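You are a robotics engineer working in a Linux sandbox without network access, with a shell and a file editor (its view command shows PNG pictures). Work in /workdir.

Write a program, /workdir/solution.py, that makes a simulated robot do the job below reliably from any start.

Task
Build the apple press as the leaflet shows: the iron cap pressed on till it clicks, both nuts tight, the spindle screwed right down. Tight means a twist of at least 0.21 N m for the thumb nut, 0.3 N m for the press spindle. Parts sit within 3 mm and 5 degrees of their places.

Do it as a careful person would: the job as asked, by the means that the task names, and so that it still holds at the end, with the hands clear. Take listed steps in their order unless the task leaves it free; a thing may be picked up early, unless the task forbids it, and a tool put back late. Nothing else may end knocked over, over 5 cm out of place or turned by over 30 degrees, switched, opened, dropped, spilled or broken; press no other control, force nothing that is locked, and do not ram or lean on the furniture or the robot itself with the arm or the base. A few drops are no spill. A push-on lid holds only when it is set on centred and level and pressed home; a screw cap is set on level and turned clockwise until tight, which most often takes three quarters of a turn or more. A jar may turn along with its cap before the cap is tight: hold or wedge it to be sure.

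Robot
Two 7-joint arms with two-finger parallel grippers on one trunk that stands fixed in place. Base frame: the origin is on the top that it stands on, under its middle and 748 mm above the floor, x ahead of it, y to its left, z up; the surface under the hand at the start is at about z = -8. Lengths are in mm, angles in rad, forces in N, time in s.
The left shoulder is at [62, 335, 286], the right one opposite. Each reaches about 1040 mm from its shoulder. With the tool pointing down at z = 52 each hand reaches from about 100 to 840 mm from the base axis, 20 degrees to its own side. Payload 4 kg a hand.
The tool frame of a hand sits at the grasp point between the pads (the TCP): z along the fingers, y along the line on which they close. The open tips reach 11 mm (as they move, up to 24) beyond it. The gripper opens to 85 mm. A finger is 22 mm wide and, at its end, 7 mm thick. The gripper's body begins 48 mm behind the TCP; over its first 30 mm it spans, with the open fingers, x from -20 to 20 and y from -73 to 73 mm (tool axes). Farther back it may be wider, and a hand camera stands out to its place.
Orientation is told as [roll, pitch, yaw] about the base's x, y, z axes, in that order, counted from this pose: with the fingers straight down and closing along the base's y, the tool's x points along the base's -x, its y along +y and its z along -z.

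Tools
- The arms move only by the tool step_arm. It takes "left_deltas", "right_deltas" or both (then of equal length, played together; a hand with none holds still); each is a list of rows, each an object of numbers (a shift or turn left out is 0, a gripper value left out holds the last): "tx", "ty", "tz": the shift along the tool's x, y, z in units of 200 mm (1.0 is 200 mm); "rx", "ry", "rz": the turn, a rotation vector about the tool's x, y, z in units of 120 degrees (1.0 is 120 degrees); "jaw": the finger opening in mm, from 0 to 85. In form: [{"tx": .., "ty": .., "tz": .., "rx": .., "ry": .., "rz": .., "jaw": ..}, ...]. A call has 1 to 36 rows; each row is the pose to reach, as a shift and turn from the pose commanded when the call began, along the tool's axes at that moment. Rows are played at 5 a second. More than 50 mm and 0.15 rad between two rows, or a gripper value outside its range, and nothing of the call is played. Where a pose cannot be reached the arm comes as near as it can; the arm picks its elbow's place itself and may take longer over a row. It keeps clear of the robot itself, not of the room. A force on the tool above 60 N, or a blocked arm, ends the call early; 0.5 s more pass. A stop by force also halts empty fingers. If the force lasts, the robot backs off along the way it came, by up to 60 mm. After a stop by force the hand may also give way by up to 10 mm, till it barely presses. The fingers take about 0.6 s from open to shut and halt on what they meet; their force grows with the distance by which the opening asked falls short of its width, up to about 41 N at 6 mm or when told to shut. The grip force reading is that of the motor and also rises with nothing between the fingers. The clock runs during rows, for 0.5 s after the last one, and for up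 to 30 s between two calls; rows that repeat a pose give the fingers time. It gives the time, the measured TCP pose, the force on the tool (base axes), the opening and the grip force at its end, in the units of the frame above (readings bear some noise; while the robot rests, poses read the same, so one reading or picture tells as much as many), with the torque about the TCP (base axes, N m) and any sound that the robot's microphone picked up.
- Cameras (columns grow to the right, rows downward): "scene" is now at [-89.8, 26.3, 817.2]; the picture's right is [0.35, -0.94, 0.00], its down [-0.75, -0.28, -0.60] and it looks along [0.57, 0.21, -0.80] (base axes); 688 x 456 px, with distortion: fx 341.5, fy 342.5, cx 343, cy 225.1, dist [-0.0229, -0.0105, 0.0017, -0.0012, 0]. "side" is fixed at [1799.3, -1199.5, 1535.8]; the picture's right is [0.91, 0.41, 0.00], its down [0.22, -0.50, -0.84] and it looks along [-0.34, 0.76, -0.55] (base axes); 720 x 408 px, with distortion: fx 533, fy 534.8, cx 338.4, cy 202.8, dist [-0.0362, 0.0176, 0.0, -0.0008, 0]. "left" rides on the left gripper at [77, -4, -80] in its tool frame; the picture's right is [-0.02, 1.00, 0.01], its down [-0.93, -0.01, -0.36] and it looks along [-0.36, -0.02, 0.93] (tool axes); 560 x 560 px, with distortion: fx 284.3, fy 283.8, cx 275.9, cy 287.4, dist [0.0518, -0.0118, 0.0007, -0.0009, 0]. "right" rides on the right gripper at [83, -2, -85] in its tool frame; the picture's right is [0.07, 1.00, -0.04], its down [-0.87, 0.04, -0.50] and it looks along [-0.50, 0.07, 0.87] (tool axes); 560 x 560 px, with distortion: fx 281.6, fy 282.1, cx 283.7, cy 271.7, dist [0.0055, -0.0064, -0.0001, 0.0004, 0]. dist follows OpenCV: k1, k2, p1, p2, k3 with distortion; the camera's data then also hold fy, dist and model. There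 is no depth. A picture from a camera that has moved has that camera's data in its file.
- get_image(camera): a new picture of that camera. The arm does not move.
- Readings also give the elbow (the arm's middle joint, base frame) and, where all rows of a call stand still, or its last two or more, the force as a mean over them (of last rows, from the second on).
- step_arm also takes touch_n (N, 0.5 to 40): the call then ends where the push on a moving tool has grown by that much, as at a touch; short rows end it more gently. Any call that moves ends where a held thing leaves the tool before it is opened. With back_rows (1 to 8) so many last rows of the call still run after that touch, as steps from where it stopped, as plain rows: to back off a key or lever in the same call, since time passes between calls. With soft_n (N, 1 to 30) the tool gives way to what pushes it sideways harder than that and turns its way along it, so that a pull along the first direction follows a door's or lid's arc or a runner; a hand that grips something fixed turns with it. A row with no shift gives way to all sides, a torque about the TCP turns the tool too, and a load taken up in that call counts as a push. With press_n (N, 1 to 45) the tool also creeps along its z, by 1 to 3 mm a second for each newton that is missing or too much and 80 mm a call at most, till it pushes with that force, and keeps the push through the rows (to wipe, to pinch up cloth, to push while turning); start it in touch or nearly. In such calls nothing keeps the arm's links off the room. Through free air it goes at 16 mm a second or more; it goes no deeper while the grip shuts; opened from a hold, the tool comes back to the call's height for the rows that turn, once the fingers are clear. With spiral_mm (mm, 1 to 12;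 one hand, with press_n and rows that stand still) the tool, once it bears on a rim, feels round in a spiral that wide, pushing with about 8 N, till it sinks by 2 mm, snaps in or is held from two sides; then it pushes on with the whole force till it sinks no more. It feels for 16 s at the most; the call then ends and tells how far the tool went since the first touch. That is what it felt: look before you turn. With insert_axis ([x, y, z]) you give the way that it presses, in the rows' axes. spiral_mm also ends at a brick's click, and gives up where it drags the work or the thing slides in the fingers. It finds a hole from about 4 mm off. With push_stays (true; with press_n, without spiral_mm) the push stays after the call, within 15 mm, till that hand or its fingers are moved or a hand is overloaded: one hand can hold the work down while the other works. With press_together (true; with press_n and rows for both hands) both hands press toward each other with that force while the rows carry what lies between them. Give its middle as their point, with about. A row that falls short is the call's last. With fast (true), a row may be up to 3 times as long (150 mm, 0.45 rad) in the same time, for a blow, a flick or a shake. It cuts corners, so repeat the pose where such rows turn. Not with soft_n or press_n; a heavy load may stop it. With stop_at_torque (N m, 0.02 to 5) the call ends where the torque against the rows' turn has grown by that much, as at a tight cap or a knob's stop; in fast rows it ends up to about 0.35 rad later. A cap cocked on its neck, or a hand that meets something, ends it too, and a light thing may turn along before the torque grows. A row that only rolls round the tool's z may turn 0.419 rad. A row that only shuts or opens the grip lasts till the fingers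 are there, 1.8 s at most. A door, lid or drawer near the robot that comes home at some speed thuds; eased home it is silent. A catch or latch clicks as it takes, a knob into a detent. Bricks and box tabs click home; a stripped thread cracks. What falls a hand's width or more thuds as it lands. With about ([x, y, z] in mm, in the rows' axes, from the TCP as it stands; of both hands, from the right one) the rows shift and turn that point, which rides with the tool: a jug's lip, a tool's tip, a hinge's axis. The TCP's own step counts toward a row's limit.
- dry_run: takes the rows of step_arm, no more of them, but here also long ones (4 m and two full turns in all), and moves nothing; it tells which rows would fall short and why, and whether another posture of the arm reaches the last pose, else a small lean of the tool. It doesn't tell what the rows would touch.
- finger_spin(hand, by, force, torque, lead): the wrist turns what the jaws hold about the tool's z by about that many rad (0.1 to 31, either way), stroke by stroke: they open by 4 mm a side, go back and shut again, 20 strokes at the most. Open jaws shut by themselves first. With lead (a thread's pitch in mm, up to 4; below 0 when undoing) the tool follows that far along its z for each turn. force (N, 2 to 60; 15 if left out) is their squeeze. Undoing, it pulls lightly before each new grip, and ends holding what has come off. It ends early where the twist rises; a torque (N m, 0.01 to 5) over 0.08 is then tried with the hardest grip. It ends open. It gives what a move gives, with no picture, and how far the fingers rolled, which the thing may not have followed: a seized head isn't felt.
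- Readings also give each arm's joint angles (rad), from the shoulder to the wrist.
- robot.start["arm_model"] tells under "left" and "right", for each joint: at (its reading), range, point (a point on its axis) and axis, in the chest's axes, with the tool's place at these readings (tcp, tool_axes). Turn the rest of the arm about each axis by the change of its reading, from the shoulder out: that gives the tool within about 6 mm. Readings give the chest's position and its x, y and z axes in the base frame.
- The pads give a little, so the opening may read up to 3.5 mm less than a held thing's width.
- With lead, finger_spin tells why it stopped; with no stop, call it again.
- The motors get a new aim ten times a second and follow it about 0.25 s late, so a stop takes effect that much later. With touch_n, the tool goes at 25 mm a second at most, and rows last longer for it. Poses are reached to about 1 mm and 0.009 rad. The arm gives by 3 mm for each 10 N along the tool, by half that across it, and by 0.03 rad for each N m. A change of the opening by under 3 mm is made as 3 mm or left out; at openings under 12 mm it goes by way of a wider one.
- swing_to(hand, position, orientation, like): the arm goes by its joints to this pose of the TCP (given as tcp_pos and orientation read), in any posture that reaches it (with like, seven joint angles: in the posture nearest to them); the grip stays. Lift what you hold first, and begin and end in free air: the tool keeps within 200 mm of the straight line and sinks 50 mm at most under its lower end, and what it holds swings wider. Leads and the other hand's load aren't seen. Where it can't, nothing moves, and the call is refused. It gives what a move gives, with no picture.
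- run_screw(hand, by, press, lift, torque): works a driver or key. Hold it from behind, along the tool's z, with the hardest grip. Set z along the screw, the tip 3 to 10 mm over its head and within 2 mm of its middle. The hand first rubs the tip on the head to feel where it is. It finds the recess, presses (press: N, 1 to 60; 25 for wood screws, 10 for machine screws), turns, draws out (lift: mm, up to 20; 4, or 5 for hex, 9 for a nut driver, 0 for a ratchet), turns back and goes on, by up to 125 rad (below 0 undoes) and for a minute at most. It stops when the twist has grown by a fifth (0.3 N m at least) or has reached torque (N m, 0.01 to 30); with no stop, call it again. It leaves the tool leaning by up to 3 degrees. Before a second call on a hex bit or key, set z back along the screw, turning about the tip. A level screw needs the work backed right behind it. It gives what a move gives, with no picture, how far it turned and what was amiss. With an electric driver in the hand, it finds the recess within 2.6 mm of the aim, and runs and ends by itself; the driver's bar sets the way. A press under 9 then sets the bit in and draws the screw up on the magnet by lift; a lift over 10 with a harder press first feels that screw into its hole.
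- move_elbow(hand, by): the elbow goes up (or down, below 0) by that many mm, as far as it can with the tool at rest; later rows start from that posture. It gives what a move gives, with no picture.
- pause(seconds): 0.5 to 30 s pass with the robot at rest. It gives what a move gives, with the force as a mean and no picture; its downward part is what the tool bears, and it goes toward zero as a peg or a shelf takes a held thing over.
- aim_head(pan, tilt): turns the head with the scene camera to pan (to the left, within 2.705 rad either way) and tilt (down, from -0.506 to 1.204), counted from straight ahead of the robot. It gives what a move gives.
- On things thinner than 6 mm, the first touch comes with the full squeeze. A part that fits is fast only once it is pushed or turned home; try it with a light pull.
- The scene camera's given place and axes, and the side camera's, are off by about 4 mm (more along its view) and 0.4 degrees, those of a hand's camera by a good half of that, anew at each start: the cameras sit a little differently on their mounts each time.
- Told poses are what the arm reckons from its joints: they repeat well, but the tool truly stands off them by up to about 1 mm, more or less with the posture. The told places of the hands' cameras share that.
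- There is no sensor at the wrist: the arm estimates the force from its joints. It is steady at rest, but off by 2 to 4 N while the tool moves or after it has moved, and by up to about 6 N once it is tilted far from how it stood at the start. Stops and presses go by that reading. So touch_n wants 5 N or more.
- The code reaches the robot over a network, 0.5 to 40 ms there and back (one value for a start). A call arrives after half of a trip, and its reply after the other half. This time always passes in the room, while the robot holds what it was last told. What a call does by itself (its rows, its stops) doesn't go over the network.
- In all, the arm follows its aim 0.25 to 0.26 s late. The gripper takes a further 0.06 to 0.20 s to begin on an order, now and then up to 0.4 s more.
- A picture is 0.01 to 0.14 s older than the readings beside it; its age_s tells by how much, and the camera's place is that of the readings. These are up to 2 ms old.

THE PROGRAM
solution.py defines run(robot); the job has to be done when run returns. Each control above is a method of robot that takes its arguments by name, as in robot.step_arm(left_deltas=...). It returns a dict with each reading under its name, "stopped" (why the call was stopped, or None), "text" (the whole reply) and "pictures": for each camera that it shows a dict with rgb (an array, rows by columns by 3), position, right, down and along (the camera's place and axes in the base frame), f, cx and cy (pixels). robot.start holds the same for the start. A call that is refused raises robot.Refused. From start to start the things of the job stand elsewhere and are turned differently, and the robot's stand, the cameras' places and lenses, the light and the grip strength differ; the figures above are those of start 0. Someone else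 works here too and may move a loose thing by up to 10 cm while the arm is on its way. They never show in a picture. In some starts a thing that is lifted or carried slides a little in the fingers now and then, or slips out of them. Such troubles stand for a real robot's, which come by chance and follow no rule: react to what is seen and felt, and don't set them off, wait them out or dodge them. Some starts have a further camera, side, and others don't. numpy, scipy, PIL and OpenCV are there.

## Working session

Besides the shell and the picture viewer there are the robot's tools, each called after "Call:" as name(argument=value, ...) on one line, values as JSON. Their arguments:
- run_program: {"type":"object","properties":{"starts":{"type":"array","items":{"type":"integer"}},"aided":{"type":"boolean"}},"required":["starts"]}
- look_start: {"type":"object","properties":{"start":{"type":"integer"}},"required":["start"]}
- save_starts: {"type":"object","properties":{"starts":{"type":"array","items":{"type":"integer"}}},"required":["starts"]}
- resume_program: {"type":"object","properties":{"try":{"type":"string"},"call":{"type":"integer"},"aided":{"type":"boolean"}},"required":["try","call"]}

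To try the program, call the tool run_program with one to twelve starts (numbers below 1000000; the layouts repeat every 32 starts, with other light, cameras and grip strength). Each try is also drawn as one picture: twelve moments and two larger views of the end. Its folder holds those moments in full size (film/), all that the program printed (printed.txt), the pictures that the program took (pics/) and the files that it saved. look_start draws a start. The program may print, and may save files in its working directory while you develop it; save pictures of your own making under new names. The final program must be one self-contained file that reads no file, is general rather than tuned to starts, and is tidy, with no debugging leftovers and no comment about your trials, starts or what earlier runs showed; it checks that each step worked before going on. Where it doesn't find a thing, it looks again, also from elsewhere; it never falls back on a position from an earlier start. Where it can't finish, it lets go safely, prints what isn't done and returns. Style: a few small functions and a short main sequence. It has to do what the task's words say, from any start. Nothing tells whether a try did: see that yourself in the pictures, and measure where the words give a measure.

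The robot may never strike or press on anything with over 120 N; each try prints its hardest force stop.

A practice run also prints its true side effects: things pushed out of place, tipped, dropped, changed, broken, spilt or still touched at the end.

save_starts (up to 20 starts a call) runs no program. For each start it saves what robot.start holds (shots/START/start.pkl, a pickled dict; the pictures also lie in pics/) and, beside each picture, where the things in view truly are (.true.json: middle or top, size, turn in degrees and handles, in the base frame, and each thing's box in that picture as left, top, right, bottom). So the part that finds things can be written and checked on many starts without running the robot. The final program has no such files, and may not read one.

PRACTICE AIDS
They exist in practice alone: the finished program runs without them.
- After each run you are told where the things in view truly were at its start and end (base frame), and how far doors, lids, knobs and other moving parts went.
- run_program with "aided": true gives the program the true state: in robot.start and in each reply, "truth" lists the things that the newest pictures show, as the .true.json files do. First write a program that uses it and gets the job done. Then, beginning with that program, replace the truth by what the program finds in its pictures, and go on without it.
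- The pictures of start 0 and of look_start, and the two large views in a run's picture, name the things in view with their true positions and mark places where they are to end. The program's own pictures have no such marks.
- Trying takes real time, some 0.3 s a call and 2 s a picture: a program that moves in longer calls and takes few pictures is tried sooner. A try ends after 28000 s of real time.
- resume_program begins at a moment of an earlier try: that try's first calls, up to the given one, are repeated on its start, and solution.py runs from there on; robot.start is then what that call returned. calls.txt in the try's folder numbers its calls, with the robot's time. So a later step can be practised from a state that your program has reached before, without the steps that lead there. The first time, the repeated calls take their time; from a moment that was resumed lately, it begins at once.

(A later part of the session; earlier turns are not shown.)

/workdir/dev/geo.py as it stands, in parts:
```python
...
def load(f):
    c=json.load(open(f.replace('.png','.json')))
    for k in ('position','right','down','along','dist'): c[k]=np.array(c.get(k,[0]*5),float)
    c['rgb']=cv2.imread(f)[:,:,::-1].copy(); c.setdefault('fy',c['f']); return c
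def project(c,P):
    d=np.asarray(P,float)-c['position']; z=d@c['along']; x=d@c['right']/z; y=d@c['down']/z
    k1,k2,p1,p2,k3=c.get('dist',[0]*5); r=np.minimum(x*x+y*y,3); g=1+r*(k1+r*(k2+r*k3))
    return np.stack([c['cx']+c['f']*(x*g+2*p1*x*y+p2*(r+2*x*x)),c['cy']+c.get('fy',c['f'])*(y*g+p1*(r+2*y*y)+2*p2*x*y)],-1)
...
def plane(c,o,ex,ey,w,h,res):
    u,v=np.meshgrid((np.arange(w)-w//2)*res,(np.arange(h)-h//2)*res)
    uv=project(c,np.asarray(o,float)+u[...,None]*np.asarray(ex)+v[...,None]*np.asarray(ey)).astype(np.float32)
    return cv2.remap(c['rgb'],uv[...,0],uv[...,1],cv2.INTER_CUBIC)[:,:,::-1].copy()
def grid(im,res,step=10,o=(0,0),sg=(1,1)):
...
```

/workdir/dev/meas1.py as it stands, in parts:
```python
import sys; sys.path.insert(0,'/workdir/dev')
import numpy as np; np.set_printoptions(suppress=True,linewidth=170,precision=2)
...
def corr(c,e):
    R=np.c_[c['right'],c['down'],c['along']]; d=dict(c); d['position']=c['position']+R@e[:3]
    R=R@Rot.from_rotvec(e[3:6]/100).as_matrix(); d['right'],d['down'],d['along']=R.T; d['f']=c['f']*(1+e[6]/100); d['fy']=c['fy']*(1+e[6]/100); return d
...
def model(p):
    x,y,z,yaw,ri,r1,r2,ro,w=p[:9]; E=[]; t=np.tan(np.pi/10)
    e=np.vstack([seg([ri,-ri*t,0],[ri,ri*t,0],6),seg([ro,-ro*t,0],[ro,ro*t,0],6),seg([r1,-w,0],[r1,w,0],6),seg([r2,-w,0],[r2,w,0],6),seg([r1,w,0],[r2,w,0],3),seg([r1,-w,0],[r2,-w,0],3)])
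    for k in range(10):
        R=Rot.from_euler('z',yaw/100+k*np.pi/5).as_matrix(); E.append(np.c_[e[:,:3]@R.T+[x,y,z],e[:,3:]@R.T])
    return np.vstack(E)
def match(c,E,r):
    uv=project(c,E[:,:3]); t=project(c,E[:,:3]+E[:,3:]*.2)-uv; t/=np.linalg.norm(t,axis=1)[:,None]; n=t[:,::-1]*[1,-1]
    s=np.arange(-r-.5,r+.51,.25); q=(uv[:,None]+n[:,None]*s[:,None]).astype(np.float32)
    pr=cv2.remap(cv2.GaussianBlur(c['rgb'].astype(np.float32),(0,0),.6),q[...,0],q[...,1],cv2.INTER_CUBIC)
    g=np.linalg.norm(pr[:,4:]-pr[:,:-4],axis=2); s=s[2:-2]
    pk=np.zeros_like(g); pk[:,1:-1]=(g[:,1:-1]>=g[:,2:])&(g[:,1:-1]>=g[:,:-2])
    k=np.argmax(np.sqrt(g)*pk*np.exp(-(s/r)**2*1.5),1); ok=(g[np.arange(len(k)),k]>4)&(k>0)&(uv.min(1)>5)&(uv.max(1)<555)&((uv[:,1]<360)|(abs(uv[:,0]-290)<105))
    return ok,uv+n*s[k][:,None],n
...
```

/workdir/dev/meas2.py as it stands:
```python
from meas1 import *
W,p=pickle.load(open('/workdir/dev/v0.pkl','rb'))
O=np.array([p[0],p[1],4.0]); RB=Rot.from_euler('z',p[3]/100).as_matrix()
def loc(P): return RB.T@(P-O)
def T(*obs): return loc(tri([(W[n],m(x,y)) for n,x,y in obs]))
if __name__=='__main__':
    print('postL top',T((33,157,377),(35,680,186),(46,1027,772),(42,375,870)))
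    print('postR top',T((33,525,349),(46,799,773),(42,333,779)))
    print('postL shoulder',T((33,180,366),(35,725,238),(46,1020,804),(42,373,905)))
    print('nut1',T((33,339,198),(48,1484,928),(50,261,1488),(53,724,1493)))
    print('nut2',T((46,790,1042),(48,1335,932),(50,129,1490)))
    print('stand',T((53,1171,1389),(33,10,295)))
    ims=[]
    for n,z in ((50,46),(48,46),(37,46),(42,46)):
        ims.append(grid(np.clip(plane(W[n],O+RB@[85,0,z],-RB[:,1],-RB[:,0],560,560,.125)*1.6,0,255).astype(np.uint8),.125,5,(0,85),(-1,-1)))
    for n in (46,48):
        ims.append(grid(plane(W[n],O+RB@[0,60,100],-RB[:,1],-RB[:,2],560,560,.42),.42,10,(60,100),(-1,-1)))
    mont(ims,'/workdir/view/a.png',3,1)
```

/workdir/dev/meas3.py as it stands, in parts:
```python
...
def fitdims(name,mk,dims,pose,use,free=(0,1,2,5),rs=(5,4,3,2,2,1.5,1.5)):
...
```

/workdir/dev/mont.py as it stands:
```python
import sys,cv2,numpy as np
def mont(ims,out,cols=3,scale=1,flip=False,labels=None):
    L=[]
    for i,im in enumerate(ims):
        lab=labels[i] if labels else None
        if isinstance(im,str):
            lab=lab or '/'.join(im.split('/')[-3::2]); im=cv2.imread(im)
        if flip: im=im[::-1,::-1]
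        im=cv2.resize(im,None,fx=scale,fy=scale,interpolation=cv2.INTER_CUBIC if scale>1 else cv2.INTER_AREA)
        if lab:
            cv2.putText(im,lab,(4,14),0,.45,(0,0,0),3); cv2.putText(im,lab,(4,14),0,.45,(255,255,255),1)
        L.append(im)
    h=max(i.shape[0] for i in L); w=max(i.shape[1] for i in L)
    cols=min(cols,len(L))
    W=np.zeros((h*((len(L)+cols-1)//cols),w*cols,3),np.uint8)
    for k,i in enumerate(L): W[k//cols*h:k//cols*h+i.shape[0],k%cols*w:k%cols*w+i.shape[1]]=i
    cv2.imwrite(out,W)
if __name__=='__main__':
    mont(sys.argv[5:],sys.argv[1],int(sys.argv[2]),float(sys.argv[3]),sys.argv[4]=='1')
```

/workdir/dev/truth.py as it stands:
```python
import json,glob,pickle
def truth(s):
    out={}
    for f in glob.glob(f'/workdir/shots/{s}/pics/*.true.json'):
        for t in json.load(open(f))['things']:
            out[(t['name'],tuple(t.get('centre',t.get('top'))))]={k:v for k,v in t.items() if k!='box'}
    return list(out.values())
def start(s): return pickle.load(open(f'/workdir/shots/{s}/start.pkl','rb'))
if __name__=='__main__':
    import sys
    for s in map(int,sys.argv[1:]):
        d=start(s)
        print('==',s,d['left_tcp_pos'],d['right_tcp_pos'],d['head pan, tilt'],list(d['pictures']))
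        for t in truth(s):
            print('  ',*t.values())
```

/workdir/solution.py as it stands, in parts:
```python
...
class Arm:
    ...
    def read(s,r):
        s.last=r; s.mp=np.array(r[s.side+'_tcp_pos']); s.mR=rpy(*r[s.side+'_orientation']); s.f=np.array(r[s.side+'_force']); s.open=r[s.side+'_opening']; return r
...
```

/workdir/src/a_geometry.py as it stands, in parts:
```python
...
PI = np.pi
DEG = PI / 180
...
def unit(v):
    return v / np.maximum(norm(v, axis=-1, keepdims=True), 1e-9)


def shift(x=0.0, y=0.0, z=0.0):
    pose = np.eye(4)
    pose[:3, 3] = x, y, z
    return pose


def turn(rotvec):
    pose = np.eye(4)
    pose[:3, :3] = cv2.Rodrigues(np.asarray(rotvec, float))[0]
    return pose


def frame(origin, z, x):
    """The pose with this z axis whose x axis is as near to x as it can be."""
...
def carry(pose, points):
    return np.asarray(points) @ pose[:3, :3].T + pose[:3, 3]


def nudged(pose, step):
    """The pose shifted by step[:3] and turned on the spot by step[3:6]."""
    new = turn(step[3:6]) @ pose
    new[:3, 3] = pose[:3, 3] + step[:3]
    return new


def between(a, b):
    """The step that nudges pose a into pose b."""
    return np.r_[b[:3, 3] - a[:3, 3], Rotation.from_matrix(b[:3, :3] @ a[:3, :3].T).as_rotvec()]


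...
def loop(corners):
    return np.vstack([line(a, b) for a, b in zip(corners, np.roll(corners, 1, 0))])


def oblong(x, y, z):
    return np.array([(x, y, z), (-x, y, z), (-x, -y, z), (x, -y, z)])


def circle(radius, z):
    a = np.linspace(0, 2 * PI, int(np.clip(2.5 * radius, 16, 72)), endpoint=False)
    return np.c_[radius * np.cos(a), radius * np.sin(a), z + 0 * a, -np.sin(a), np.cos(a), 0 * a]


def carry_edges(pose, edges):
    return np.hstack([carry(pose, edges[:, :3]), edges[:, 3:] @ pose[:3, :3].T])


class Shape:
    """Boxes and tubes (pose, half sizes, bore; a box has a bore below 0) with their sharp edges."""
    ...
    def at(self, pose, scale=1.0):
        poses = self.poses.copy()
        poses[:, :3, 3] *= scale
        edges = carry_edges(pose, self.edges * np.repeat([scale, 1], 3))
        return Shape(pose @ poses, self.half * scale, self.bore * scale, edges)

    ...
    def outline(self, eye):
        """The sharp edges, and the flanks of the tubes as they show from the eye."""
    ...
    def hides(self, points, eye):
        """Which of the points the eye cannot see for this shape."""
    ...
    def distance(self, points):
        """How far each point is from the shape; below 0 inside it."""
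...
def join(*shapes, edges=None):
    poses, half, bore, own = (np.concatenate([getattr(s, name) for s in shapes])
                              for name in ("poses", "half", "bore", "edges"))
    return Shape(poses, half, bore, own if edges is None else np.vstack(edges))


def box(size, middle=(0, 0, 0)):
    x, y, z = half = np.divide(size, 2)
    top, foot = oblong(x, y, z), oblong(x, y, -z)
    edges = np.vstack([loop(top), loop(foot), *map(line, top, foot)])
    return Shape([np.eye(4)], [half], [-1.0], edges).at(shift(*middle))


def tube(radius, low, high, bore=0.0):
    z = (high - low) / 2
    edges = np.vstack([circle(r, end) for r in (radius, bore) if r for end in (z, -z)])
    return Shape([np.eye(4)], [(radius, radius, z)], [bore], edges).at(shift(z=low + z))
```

View /workdir/view/a.png

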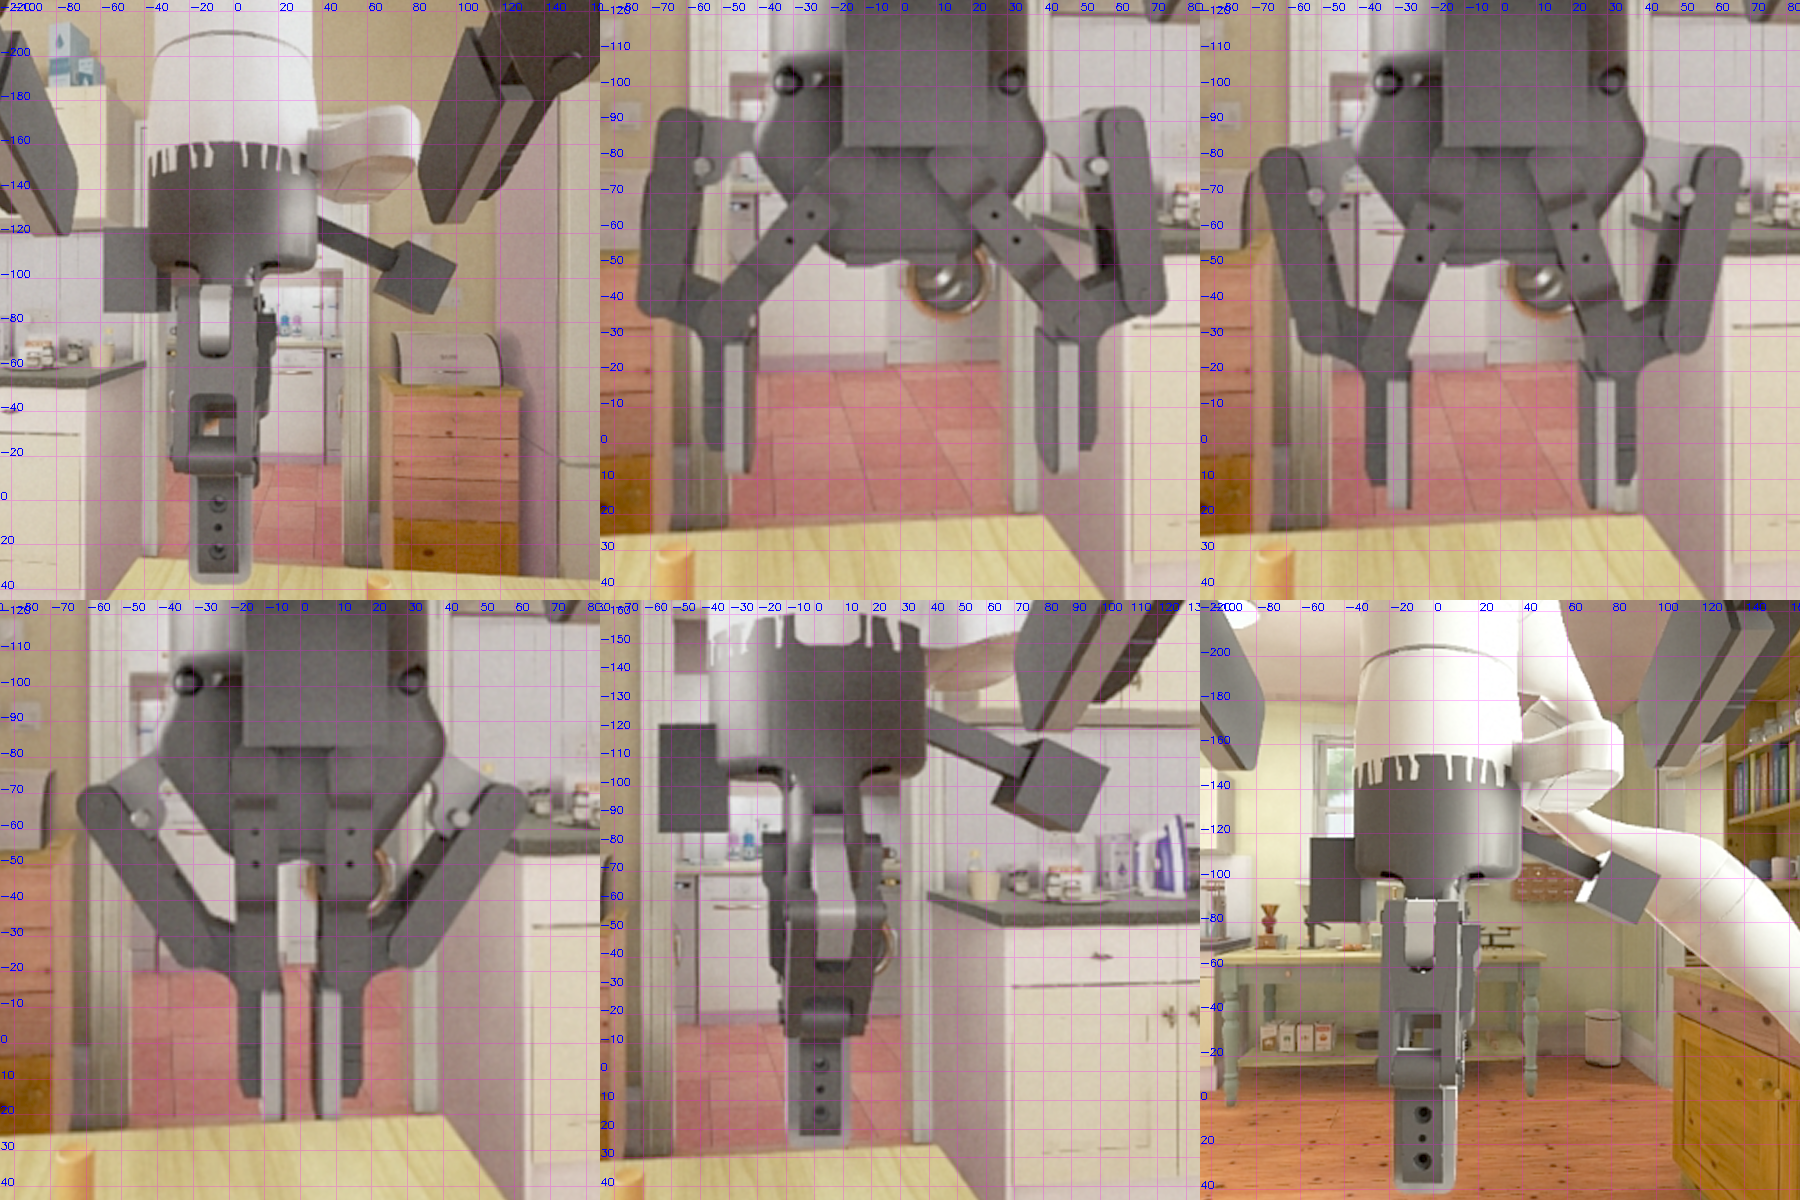

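```bash
cd /workdir; cat > dev/meas5.py <<'E'
from meas3 import *
B=shift(*O)@turn(Z*.0950)
for n in (2,4,8,14,16): W[100+n]=load(f'/workdir/runs/005_start0/pics/{n:03d}_right.png')
W[100]=load('/workdir/runs/005_start0/pics/000_right.png')
# calibrate right camera on the base
e=np.zeros(7); E=model(p)
for r in (5,4,3,2,2):
    M={n:match(corr(W[n],e),E,r) for n in (100,102,104,114,116)}
    e=least_squares(lambda e:np.concatenate([(((project(corr(W[n],e),E[:,:3])-q)*nn).sum(1))[ok] for n,(ok,q,nn) in M.items()]+[e*[.2,.2,.2,1,1,1,50]]),e,loss='soft_l1',f_scale=.3).x
print(e)
for n in (100,102,104,108,114,116): W[n]=corr(W[n],e)
I=[]
def deca(r,z): a=(np.arange(10)+.5)*PI/5; return loop(np.c_[r/np.cos(PI/10)*np.cos(a),r/np.cos(PI/10)*np.sin(a),z+0*a])
I+=fitdims('bowl',lambda R,r,h,f,lo:join(tube(R,lo,h,r),tube(60.2,f,46.2,44.5),tube(r,lo,f-.1),edges=[circle(R,h),circle(r,h),circle(R,lo),deca(44.5,f),deca(60.3,f)]),[82.5,79.5,42,28,20],B,[37,48,42,46,50,66,53,33,35],free=(0,1,5))
I+=fitdims('posts',lambda y,R,r,h,H:join(*[t.at(shift(y=s*y)) for s in(1,-1) for t in (tube(R,30,h),tube(r,h,H))]),[94.5,7,4,167,195],B,[35,46,42,33,0],free=(0,1,5))
I+=fitdims('beam',lambda L,w,h,R,r,H,y,rh:(lambda b,t:join(b,t,edges=[b.edges,t.edges]+[carry_edges(shift(x=s*y),circle(rh,h)) for s in(1,-1)]))(box((L,w,h),(0,0,h/2)),tube(R,h,H,r)),[219,29,15,13,6,21,94.5,4.7],shift(621,-108,4)@turn(Z*-82*DEG),[108,114,116,102],free=(0,1,5))
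I+=fitdims('stave',lambda a,b,c:box((a,b,c)),[25,9,112],shift(443,-47,59.5)@turn(Z*92*DEG),[104,108,102,100],rs=(3,2,2,1.5))
from truth import truth
print([ (inv(B)@np.r_[t['centre'],1])[:2].round(1).tolist() for t in truth(0)])
mont(I,'/workdir/view/a.png',6,1)
pl=lambda n,x,y,z,res,st:grid(plane(W[n],carry(B,[x,y,z]),-B[:3,1],-B[:3,0],600,400,res),res,st,(y,x),(-1,-1))
J=[pl(102,0,-250,0,1.0,20),pl(0,0,200,0,1.0,20),pl(102,0,-260,20,.42,10),pl(116,0,-260,20,.42,10),pl(50,135,100,16,.2,10),pl(42,0,100,26,.2,10)]
mont(J,'/workdir/view/b.png',3,1); cv2.imwrite('/workdir/view/a.png',np.vstack([cv2.imread('/workdir/view/a.png'),cv2.imread('/workdir/view/b.png')]))
E
cd dev; python3 meas5.py
```

```text
[419.6  257.46  46.01] [528.48 267.9   46.07] [474.04 262.68  46.04] 54.68928141122836
[ 0.37 -2.14  0.64 -0.55 -0.03  0.18 -0.  ]
bowl pos [475.51 262.23   3.99] [] dims [83.23 80.21 42.33 27.   21.39] res 0.25
posts pos [475.32 262.23   4.  ] [] dims [ 92.99   6.73   3.82 168.51 195.44] res 0.25
beam pos [ 621.17 -107.6     4.  ] [] dims [217.9   28.67  13.35  13.56   6.07  21.17  92.84   4.4 ] res 0.25
stave pos [442.87 -46.2   59.52] [-0.] dims [ 25.07   9.36 108.2 ] res 0.25
[[62.1, -344.6], [62.3, -300.5], [62.6, -255.3], [62.8, -211.1], [41.3, -151.8], [-39.3, -344.0], [-61.7, -304.7], [-39.9, -255.6], [-39.6, -210.4], [-39.4, -166.2], [118.5, 204.5], [166.7, 120.5], [-36.5, 202.2], [-122.2, 377.1], [109.8, -382.3], [160.3, 274.8]]
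```

View /workdir/view/a.png

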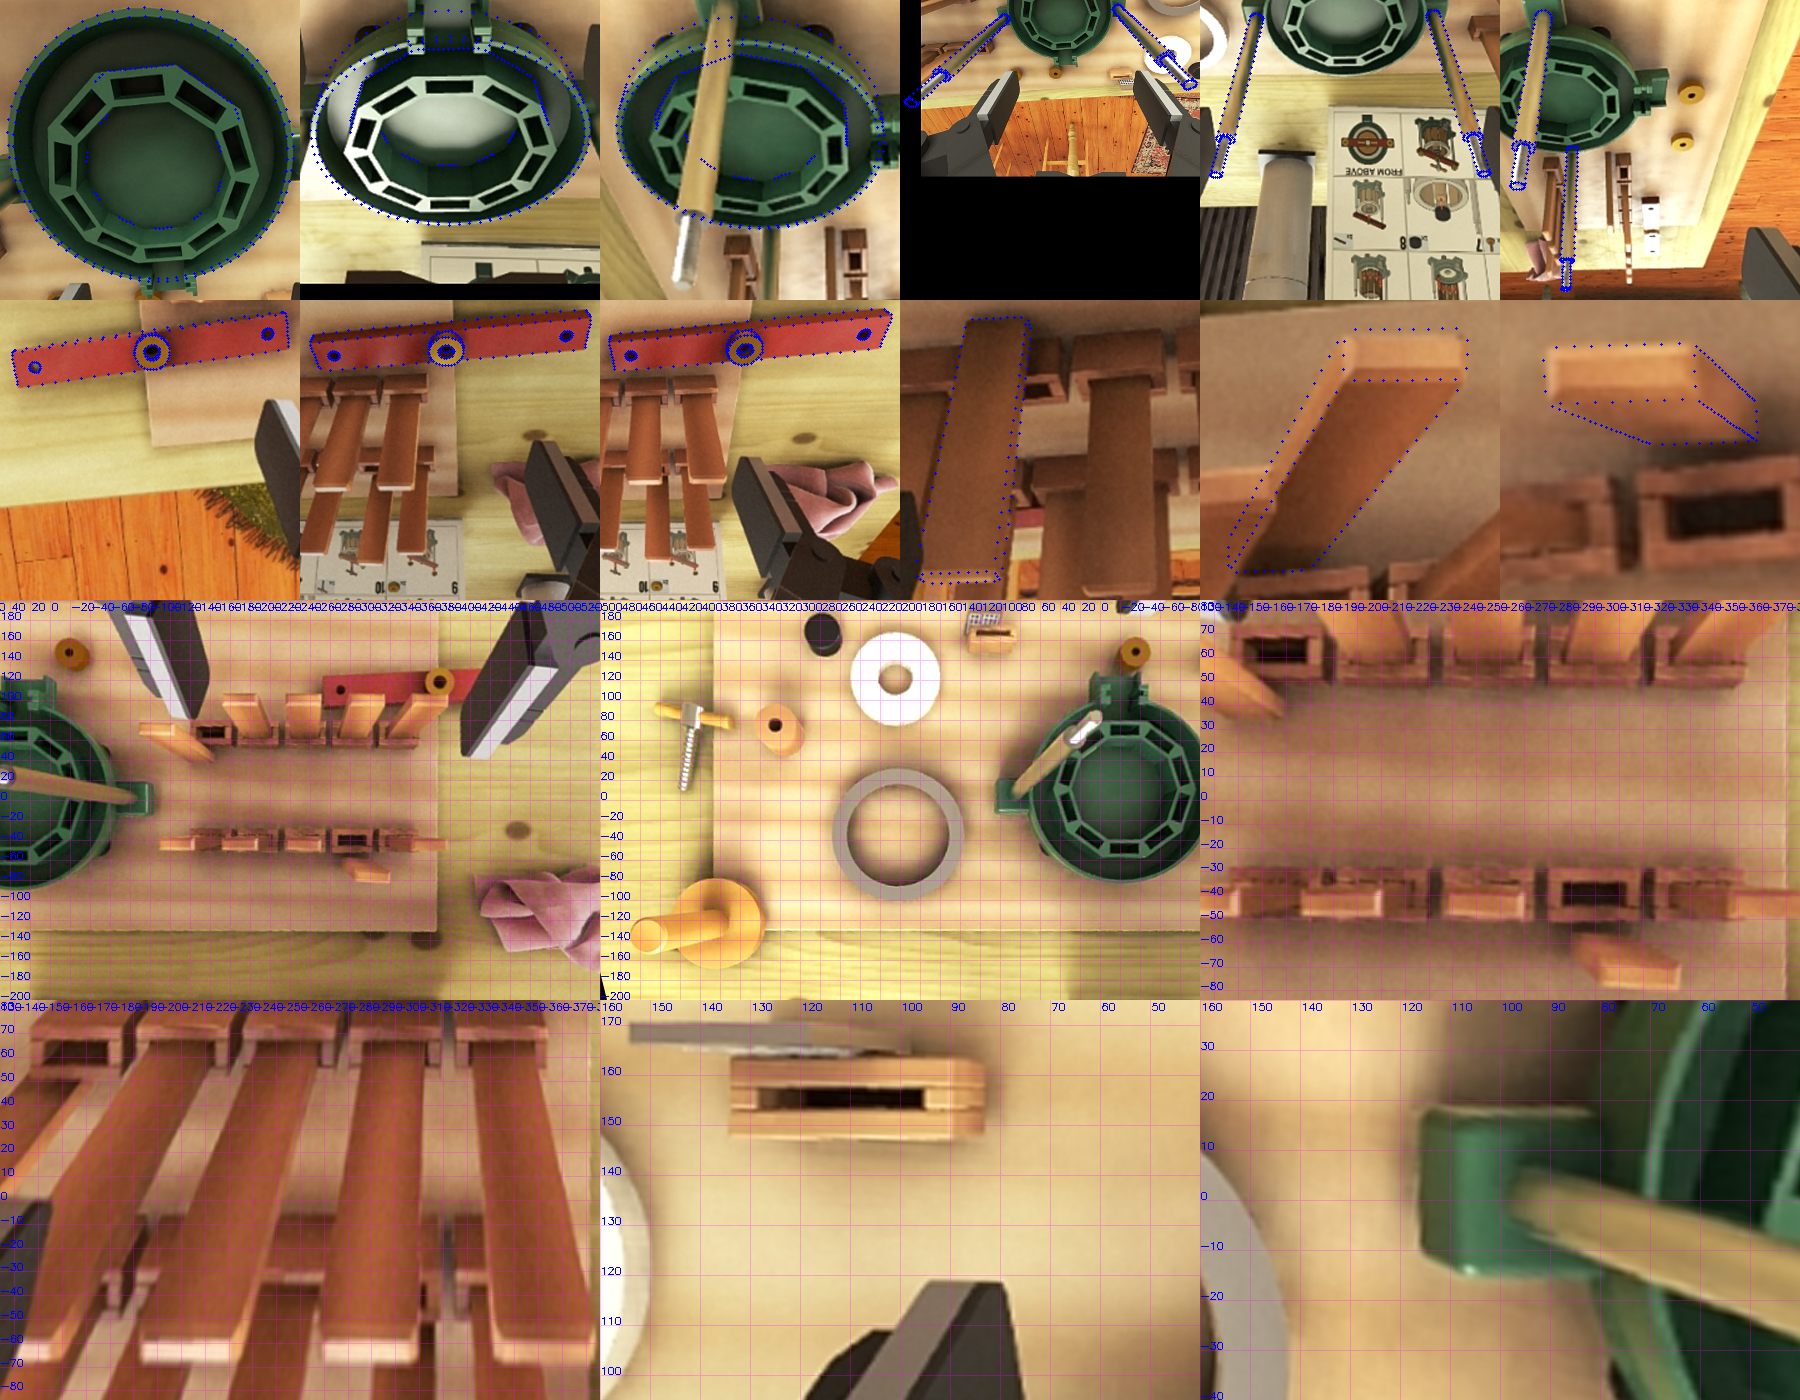

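```bash
cd /workdir
cat >> src/a_geometry.py <<'E'
def gap(a, b, far=40.0):
    """The least distance between two shapes, or far if it is more than that."""
    least = far
    for solid, other in ((a, b), (b, a)):
        points = other.edges[:, :3]
        middle, extent = solid.poses[:, :3, 3], (np.abs(solid.poses[:, :3, :3]) @ solid.half[..., None])[..., 0]
        low, high = middle - extent - far, middle + extent + far
        points = points[((points > low.min(0)) & (points < high.max(0))).all(1)]
        if len(points):
            near = ((low < points.max(0)) & (high > points.min(0))).all(1)
            if near.any():
                part = Shape(solid.poses[near], solid.half[near], solid.bore[near], ())
                least = min(least, part.distance(points).min())
    return least


E
cat > src/b_models.py <<'E'
# ---------------------------------------------------------------- models
# The press's frame lies on the board under its middle: x to the spout, the posts along y.
# All measures are at size 1; the kit's true size is measured on the press.

FLOOR, RIM, SOCKET, GROOVE = 28, 48, 54, 88
POST, SHOULDER, STUD_TOP = 96, 174, 202
BOARD_THICKNESS = 12


def press_shape():
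    corners = (np.arange(10) + 0.5) * PI / 5
    decagon = np.c_[np.cos(corners), np.sin(corners), 0 * corners] / np.cos(PI / 10)
    socket = loop(oblong(4.75, 13.25, RIM) + SOCKET * X)
    bowl = np.vstack([circle(85.9, 44), circle(82.8, 44)])
    posts = [tube(*size).at(shift(y=y)) for y in (POST, -POST)
             for size in ((7, 30, SHOULDER), (4, SHOULDER, STUD_TOP))]
    guides = [box((17.5, 8.8, 26), (86.8, y, RIM - 13)) for y in (17.3, -17.3)]
    edges = [loop(decagon * r + RIM * Z) for r in (45.9, 62.1)]
    edges += [carry_edges(turn(Z * k * PI / 5), socket) for k in range(10)]
    edges += [bowl[bowl[:, 0] < 79], *(p.edges for p in posts), *(g.edges[g.edges[:, 2] > RIM - 1] for g in guides)]
    return join(tube(86, 22, 44, 82.8), tube(83, 22, FLOOR), tube(62, FLOOR, RIM, 47), *posts, *guides,
                box((30, 226, 16), (0, 0, 22)), box((30, 40, 12), (95, 0, 28)), edges=edges)


def beam_shape():
    bar, bush = box((225, 29.6, 14), (0, 0, 7)), tube(14, 14, 22, 6.2)
    holes = [carry_edges(shift(x=x), circle(4.5, z)) for x in (POST, -POST) for z in (0, 14)]
    return join(bar, bush, edges=[bar.edges, bush.edges, *holes])


def spindle_shape():
    handle = tube(6.2, -43, 43).at(shift(z=73) @ turn(Y * PI / 2))
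    return join(tube(5, 0, 61), tube(10, 61, 83), handle)


def tip_reach(opening):
    """How far the finger tips stand beyond the TCP."""
    return np.sqrt(57.15 ** 2 - (opening / 2 - 5.5) ** 2) - 32.8


def finger_shape(opening):
    y, z = opening / 2, tip_reach(opening)

    def link(a, b, width, thickness):
        a, b = np.r_[0, a], np.r_[0, b]
        return box((width, thickness, norm(b - a) + 10)).at(frame((a + b) / 2, b - a, X))

    return join(box((22, 6.8, 37.5), (0, y + 3.4, z - 18.75)), box((16, 6, 36), (0, y + 9.6, z - 23.5)),
                link((y + 7, z - 45), (y + 26, z - 51), 27, 12), link((y + 7, z - 47), (13, -80), 39, 12),
                link((y + 26, z - 49), (55 + y / 8, -60 - y * 0.65), 27, 13))


def hand_shape(opening):
    finger = finger_shape(opening)
    hand = join(finger, finger.at(turn(Z * PI)), box((32, 50, 54), (0, 0, -75)), box((32, 76, 40), (0, 0, -83)),
                tube(39, -200, -99), tube(50, -360, -200), box((24, 40, 42), (-47, 0, -101)),
                box((44, 40, 40), (85, -3, -98)), box((50, 96, 70), (60, 0, -143)))
    return join(hand, edges=[hand.edges[::3]])


PRESS = press_shape()
BOARD = box((338, 792, BOARD_THICKNESS), (34, 2, -BOARD_THICKNESS / 2))
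TABLE = box((3000, 3000, 40), (0, 0, -BOARD_THICKNESS - 20))
HOLDERS = join(box((16, 53, 16), (160, 111, 8)),
               *(box((23, 40, 18), (x, -171.5 - 46 * k, 9)) for x in (64.3, -40.8) for k in range(5)))
STAND, STAND_PLACE = tube(20, 0, 30, 6.7), shift(65, 326)
SHAPES = {
    "sieve": box((33, 4, 44), (0, 0, 22)),
    "ring": tube(45, 0, 8.8, 17.8),
    "stave": box((25.8, 9, 115), (0, 0, 57.5)),
    "hoop": join(tube(65.5, 0, 17, 62), tube(65, 14, 17, 50.8),
                 edges=[circle(65.5, 0), circle(65.5, 17), circle(50.8, 17), circle(50.8, 14)]),
    "plunger": join(tube(45, 0, 16), tube(14, 16, 116)),
    "cap": tube(17.9, 0, 14.6),
    "beam": beam_shape(),
    "nut": join(tube(14.7, 4, 14, 4), tube(9, 0, 4, 4)),
    "spindle": spindle_shape(),
}


E
cat > src/c_vision.py <<'E'
# ---------------------------------------------------------------- fitting models to pictures

class View:
    """An undistorted picture with its camera's pose and the hand that blocks a part of it."""

    def __init__(self, picture, mount_error=np.eye(4), hand=None):
        self.focal = np.array([picture["f"], picture.get("fy", picture["f"])])
        self.centre = np.array([picture["cx"], picture["cy"]])
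        self.size = np.array(picture["rgb"].shape[1::-1])
        lens = np.r_[np.c_[np.diag(self.focal), self.centre], [Z]]
        maps = cv2.initUndistortRectifyMap(lens, np.array(picture.get("dist", [0.0] * 5)), None, lens,
                                           tuple(self.size), cv2.CV_32FC1)
        image = cv2.remap(picture["rgb"].astype(np.float32), *maps, cv2.INTER_CUBIC, borderMode=cv2.BORDER_REPLICATE)
        self.image = cv2.GaussianBlur(image, (0, 0), 0.7)
        self.pose = frame(picture["position"], picture["along"], picture["right"]) @ mount_error
        self.hand = hand and Shape(hand.poses[:12], hand.half[:12] + 1.5, hand.bore[:12], hand.edges)

    @property
    def eye(self):
        return self.pose[:3, 3]

    def pixels(self, points):
        p = (points - self.eye) @ self.pose[:3, :3]
        return self.centre + self.focal * p[..., :2] / np.maximum(p[..., 2:], 1e-3)

    def shows(self, points, *blockers):
        pixels = self.pixels(points)
        shown = ((pixels > 10) & (pixels < self.size - 11)).all(1)
        for shape in (self.hand, *blockers):
            if shape is not None and shown.any():
                shown[shown] = ~shape.hides(points[shown], self.eye)
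        return shown

    def edges_of(self, shape, blockers=None):
        edges = shape.outline(self.eye)
        return edges[self.shows(edges[:, :3], shape, blockers)]


def sample(image, pixels, how=cv2.INTER_LINEAR):
    return cv2.remap(image, pixels.astype(np.float32), None, how, borderMode=cv2.BORDER_REPLICATE)


def grain(image, blur):
    """Per pixel, the direction of the edges nearby as a complex number of twice their angle, 0 to 1 long."""
    gx, gy = (cv2.Scharr(image, -1, *order, scale=1 / 32) for order in ((1, 0), (0, 1)))
    xx, yy, xy = ((a * b).sum(2) for a, b in ((gx, gx), (gy, gy), (gx, gy)))
    field = np.dstack([yy - xx, -2 * xy]) / (xx + yy + 30)[..., None]
    return cv2.GaussianBlur(field, (0, 0), blur)


def edge_matches(view, edges, reach):
    """For each edge point: the pixels that it moves across its edge per mm, and the picture's edges there."""
    points = edges[:, :3]
    pixels = view.pixels(points)
    along = unit(view.pixels(points + edges[:, 3:] * 0.1) - pixels)
    across = along[:, ::-1] * (1, -1)
    slopes = np.stack([((view.pixels(points + axis * 0.1) - pixels) * across).sum(1) * 10 for axis in (X, Y, Z)], 1)
    steps = np.arange(-reach - 1, reach + 1.1, 0.5)
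    probes = pixels[:, None] + across[:, None] * steps[:, None]
    left, middle, right = (sample(view.image, probes + along[:, None] * k, cv2.INTER_CUBIC) for k in (-1, 0, 1))
    profile = (left + middle + right) / 3
    rise, skew = norm(profile[:, 2:] - profile[:, :-2], axis=2), norm(right - left, axis=2)[:, 2:-2] / 2
    before, peak, after = rise[:, :-2], rise[:, 1:-1], rise[:, 2:]
    offsets = steps[2:-2] + (0.25 * (after - before) / np.maximum(2 * peak - before - after, 1e-6)).clip(-1, 1)
    strength = ((peak > before) & (peak >= after)) * peak ** 2 / (peak ** 2 + 8 * skew ** 2 + 30)
    return slopes, offsets, strength


def best_step(slopes, offsets, strength, so_far, reach):
    """The change of the unknowns, in units of their spread, that lays the model's edges on the picture's."""
    step = np.zeros(slopes.shape[1])
    for blur in np.geomspace(reach / 2, reach / 4, 8):
        weight = strength * np.exp(-0.5 * ((offsets - (slopes @ step)[:, None]) / blur) ** 2)
        weight /= (weight.sum(1, keepdims=True) + 0.3) * 4 * blur ** 2
        step = np.linalg.solve(slopes.T @ (slopes * weight.sum(1)[:, None]) + np.eye(len(step)),
                               slopes.T @ (weight * offsets).sum(1) - so_far)
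    return step


def twist_slopes(slopes, points, pivot):
    """The slopes for a shift along and a turn about the pivot's axes."""
    return np.hstack([slopes @ pivot[:3, :3], np.cross(points - pivot[:3, 3], slopes) @ pivot[:3, :3]])


def about(pivot, step):
    return pivot @ nudged(np.eye(4), step) @ inv(pivot)


def fit(shape, pose, views, spread, blockers=None, pivot=None, reaches=(5, 3, 2)):
    """The pose near this one that suits the views best; spread tells how far it may be off at the pivot."""
    pivot = shift(*pose[:3, 3]) if pivot is None else pivot
    spread, so_far = np.asarray(spread, float), np.zeros(6)
    for reach in reaches:
        placed, rows = shape.at(about(pivot, so_far * spread) @ pose), []
        for view in views:
            edges = view.edges_of(placed, blockers)
            if len(edges):
                slopes, offsets, strength = edge_matches(view, edges, reach)
                rows.append((twist_slopes(slopes, edges[:, :3], pivot) * spread, offsets, strength))
        if rows:
            so_far += best_step(*map(np.vstack, zip(*rows)), so_far, reach)
    return about(pivot, so_far * spread) @ pose


def support(shape, views, blockers=None):
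    """The share of the shape's visible edge points that the views bear out, and their number."""
    found = [np.zeros(0)]
    for view in views:
        edges = view.edges_of(shape, blockers)
        if len(edges):
            slopes, offsets, strength = edge_matches(view, edges, 3)
            slack = np.hypot(0.7, 0.5 * norm(slopes, axis=1))[:, None]
            found.append((strength * np.exp(-0.5 * (offsets / slack) ** 2)).max(1))
    found = np.concatenate(found)
    return found.sum() / (len(found) + 5), len(found)


def calibrate(pose, size, views, reaches, known=False):
    """Fits the press's pose and size, unless known, together with the error of the camera's mount."""
    spread = np.r_[np.array([20, 20, 10, 0, 0, 0.1, 0.05]) * (0.01 if known else 1), 2, 2, 3, 0.005, 0.005, 0.005]
    so_far, error = np.zeros(13), np.eye(4)
    for reach in reaches:
        rows = []
        for view in views:
            edges = view.edges_of(PRESS.at(pose, size))
            slopes, offsets, strength = edge_matches(view, edges, reach)
            points = edges[:, :3]
            slopes = np.c_[twist_slopes(slopes, points, shift(*pose[:3, 3])),
                           (slopes * (points - pose[:3, 3])).sum(1), -twist_slopes(slopes, points, view.pose)]
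            rows.append((slopes * spread, offsets, strength))
        step = best_step(*map(np.vstack, zip(*rows)), so_far, reach)
        so_far += step
        step *= spread
        pose, size, change = nudged(pose, step), size * (1 + step[6]), nudged(np.eye(4), step[7:])
        error = error @ change
        for view in views:
            view.pose = view.pose @ change
    return pose, size, error


E
cat > build.sh <<'E'
#!/bin/bash
cd /workdir; cat src/*.py "$@" > solution.py; python3 -m py_compile solution.py
E
chmod +x build.sh; cat > dev/S.py <<'E'
import glob,sys,time,pickle
sys.path.insert(0,'/workdir/dev')
for _f in sorted(glob.glob('/workdir/src/*.py')): exec(compile(open(_f).read(),_f,'exec'))
from geo import load
from mont import mont
from truth import truth,start
np.set_printoptions(suppress=True,linewidth=170,precision=2)
def overlay(view,shapes,size=300,blockers=None,pad=10,full=False):
    E=np.vstack([view.edges_of(s,blockers) for s in shapes]); uv=view.pixels(E[:,:3])
    if full or not len(uv): lo=np.zeros(2); k=size/view.size.max()
    else: lo=uv.min(0)-pad; k=size/(uv.max(0)+pad-lo).max()
    im=cv2.warpAffine(np.clip(view.image[:,:,::-1],0,255).astype(np.uint8),np.array([[k,0,-k*lo[0]],[0,k,-k*lo[1]]]),(size,size),flags=cv2.INTER_CUBIC)
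    for a in np.round((uv-lo)*k).astype(int):
        if k>1.5: cv2.circle(im,tuple(a),1,(255,0,0),-1)
        else: im[min(a[1],size-1),min(a[0],size-1)]=(255,60,0)
    return im
E
cat > dev/t1.py <<'E'
from S import *
V=[View(load(f'/workdir/runs/005_start0/pics/{n:03d}_left.png')) for n in (0,33,35,42,46)]
t=time.time(); p,s,e=calibrate(shift(478,260,0)@turn(Z*.08),1.0,V,(9,7,5,4,3,2,2)); print(between(np.eye(4),p)*[1,1,1,100,100,100],s,between(np.eye(4),e)*[1,1,1,100,100,100],time.time()-t,support(PRESS.at(p,s),V))
for s in range(32):
    T=truth(s); d=start(s); st=[t for t in T if t['name']=='oak stave']
    y=np.radians(np.median([(t['yaw'])%180 for t in st])-90); c=np.mean([t['centre'] for t in st],0)[:2]+255*np.array([-np.sin(y),np.cos(y)])
    out=[]
    for k in ('scene','left','right'):
        v=View(d['pictures'][k]); g=np.stack([*np.meshgrid(np.arange(100,900,5.),np.arange(-600,600,5.),indexing='ij'),np.full((160,240),40.)],-1)
        im=sample(v.image,v.pixels(g)); sh=v.shows(g.reshape(-1,3)).reshape(160,240)
        r,gg,b=np.log(im.clip(0)+8).transpose(2,0,1); m=np.clip(np.minimum(gg-r,b-r+.15),0,.25)*4*sh*(gg>b)
        m=cv2.blur(m,(25,25)); i=np.unravel_index(m.argmax(),m.shape); m2=m.copy(); m2[norm(g[...,:2]-g[i][:2],axis=2)<160]=0
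        out.append(f'{(g[i][:2]-c).round()} {m.max():.2f} {m2.max():.2f}')
    L=d['pictures']; from lib0 import rpy
    print(s,c.round(),*out,sep=' | ')
E
python3 dev/t1.py
```

```text
[475.47 262.21   3.51   0.     0.     9.38] 0.9689003725829961 [ 1.69  2.26 -0.78 -0.32  0.03 -0.49] 0.2176363468170166 (np.float64(0.7927110316598367), 3909)
0 | [484. 264.] | [-9. 11.] 0.91 0.04 | [ -9. -14.] 0.68 0.03 | [-9. 11.] 0.80 0.03
1 | [458. 257.] | [-8. -2.] 0.93 0.02 | [  2. -17.] 0.70 0.04 | [ 287. -852.] 0.01 0.01
2 | [489. -10.] | [  1. -10.] 0.66 0.01 | [ 11. -15.] 0.79 0.03 | [ 16. -75.] 0.30 0.06
3 | [439. 191.] | [-4.  4.] 0.80 0.01 | [  1. -21.] 0.58 0.13 | [-4. -6.] 0.75 0.15
4 | [512. 114.] | [ 8. -4.] 0.94 0.01 | [ 8. -9.] 0.83 0.02 | [-2. 11.] 0.85 0.04
5 | [484. -29.] | [ 11. -21.] 0.84 0.29 | [  6. -26.] 0.78 0.16 | [ 16. -26.] 0.38 0.00
6 | [533.  91.] | [-13. -11.] 0.92 0.14 | [ -8. -11.] 0.79 0.02 | [362. -26.] 0.15 0.11
7 | [485. 238.] | [ 5. -3.] 0.85 0.18 | [  5. -23.] 0.53 0.02 | [-385. -838.] 0.00 0.00
8 | [568. 219.] | [-18.   6.] 0.59 0.10 | [-8. 11.] 0.53 0.02 | [-8.  1.] 0.70 0.03
9 | [551. 206.] | [9. 4.] 0.86 0.02 | [  9. -11.] 0.66 0.03 | [ 184. -366.] 0.00 0.00
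10 | [512. 224.] | [-12.   6.] 0.55 0.18 | [-2.  1.] 0.80 0.05 | [-12. -54.] 0.13 0.05
11 | [481.   5.] | [  4. -10.] 0.96 0.25 | [14. -5.] 0.90 0.12 | [ 14. -30.] 0.80 0.03
12 | [519. 160.] | [1. 0.] 0.99 0.05 | [-19.  35.] 0.58 0.11 | [ -9. -10.] 0.75 0.06
13 | [500.  60.] | [-0. 15.] 0.90 0.17 | [ -0. -10.] 0.99 0.04 | [  5. -20.] 0.89 0.03
14 | [519. 310.] | [ -9. -10.] 0.69 0.00 | [ -4. -15.] 0.81 0.02 | [ -4. -40.] 0.60 0.02
15 | [541. 178.] | [-6.  2.] 0.59 0.01 | [-1.  7.] 0.51 0.01 | [-11.  -8.] 0.51 0.04
16 | [500. 117.] | [5. 3.] 0.20 0.00 | [ 10. -17.] 0.73 0.06 | [5. 3.] 0.44 0.01
17 | [471. 184.] | [-6.  1.] 0.80 0.10 | [-21. -24.] 0.74 0.09 | [-11.  26.] 0.68 0.05
18 | [478.  -4.] | [  7. -11.] 0.53 0.01 | [ 17. -16.] 0.55 0.02 | [ 27. -56.] 0.42 0.02
19 | [491. -23.] | [-11.  -7.] 0.66 0.02 | [ -1. -17.] 0.77 0.05 | [  4. -37.] 0.50 0.01
20 | [520. 237.] | [-5. -7.] 0.63 0.02 | [  5. -12.] 0.74 0.02 | [ -0. -42.] 0.35 0.03
21 | [458. 279.] | [ 7. 11.] 0.81 0.27 | [ -3. -19.] 0.55 0.03 | [ 12. -49.] 0.40 0.07
22 | [481.  20.] | [  4. -10.] 0.85 0.09 | [ 14. -25.] 0.40 0.02 | [ 9. -5.] 0.80 0.31
23 | [523. -28.] | [ 12. -12.] 0.90 0.05 | [ 12. -22.] 0.80 0.06 | [7. 3.] 0.82 0.08
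24 | [491. 170.] | [-16.  -5.] 0.30 0.00 | [  9. -10.] 0.46 0.02 | [  4. -50.] 0.18 0.01
25 | [510. 216.] | [15. -1.] 0.91 0.02 | [ -0. -26.] 0.80 0.03 | [  5. -51.] 0.44 0.06
26 | [503. -23.] | [-13.  -2.] 0.63 0.02 | [  2. -22.] 0.39 0.03 | [-8.  3.] 0.64 0.02
27 | [486. 185.] | [-16.   0.] 0.81 0.21 | [ -6. -15.] 0.72 0.13 | [-16. -50.] 0.30 0.05
28 | [527. 204.] | [-2. 11.] 0.83 0.00 | [ 8. -9.] 0.71 0.04 | [-12.   6.] 0.75 0.04
29 | [499. -26.] | [1. 1.] 0.97 0.05 | [ 16. -19.] 0.02 0.00 | [-4. -4.] 0.63 0.06
30 | [538.  87.] | [-3. 13.] 0.12 0.00 | [ 12. -17.] 0.13 0.01 | [ -3. -22.] 0.36 0.06
31 | [542. 163.] | [-12.   2.] 0.95 0.02 | [-7. -3.] 0.95 0.02 | [-12. -13.] 0.80 0.03
```

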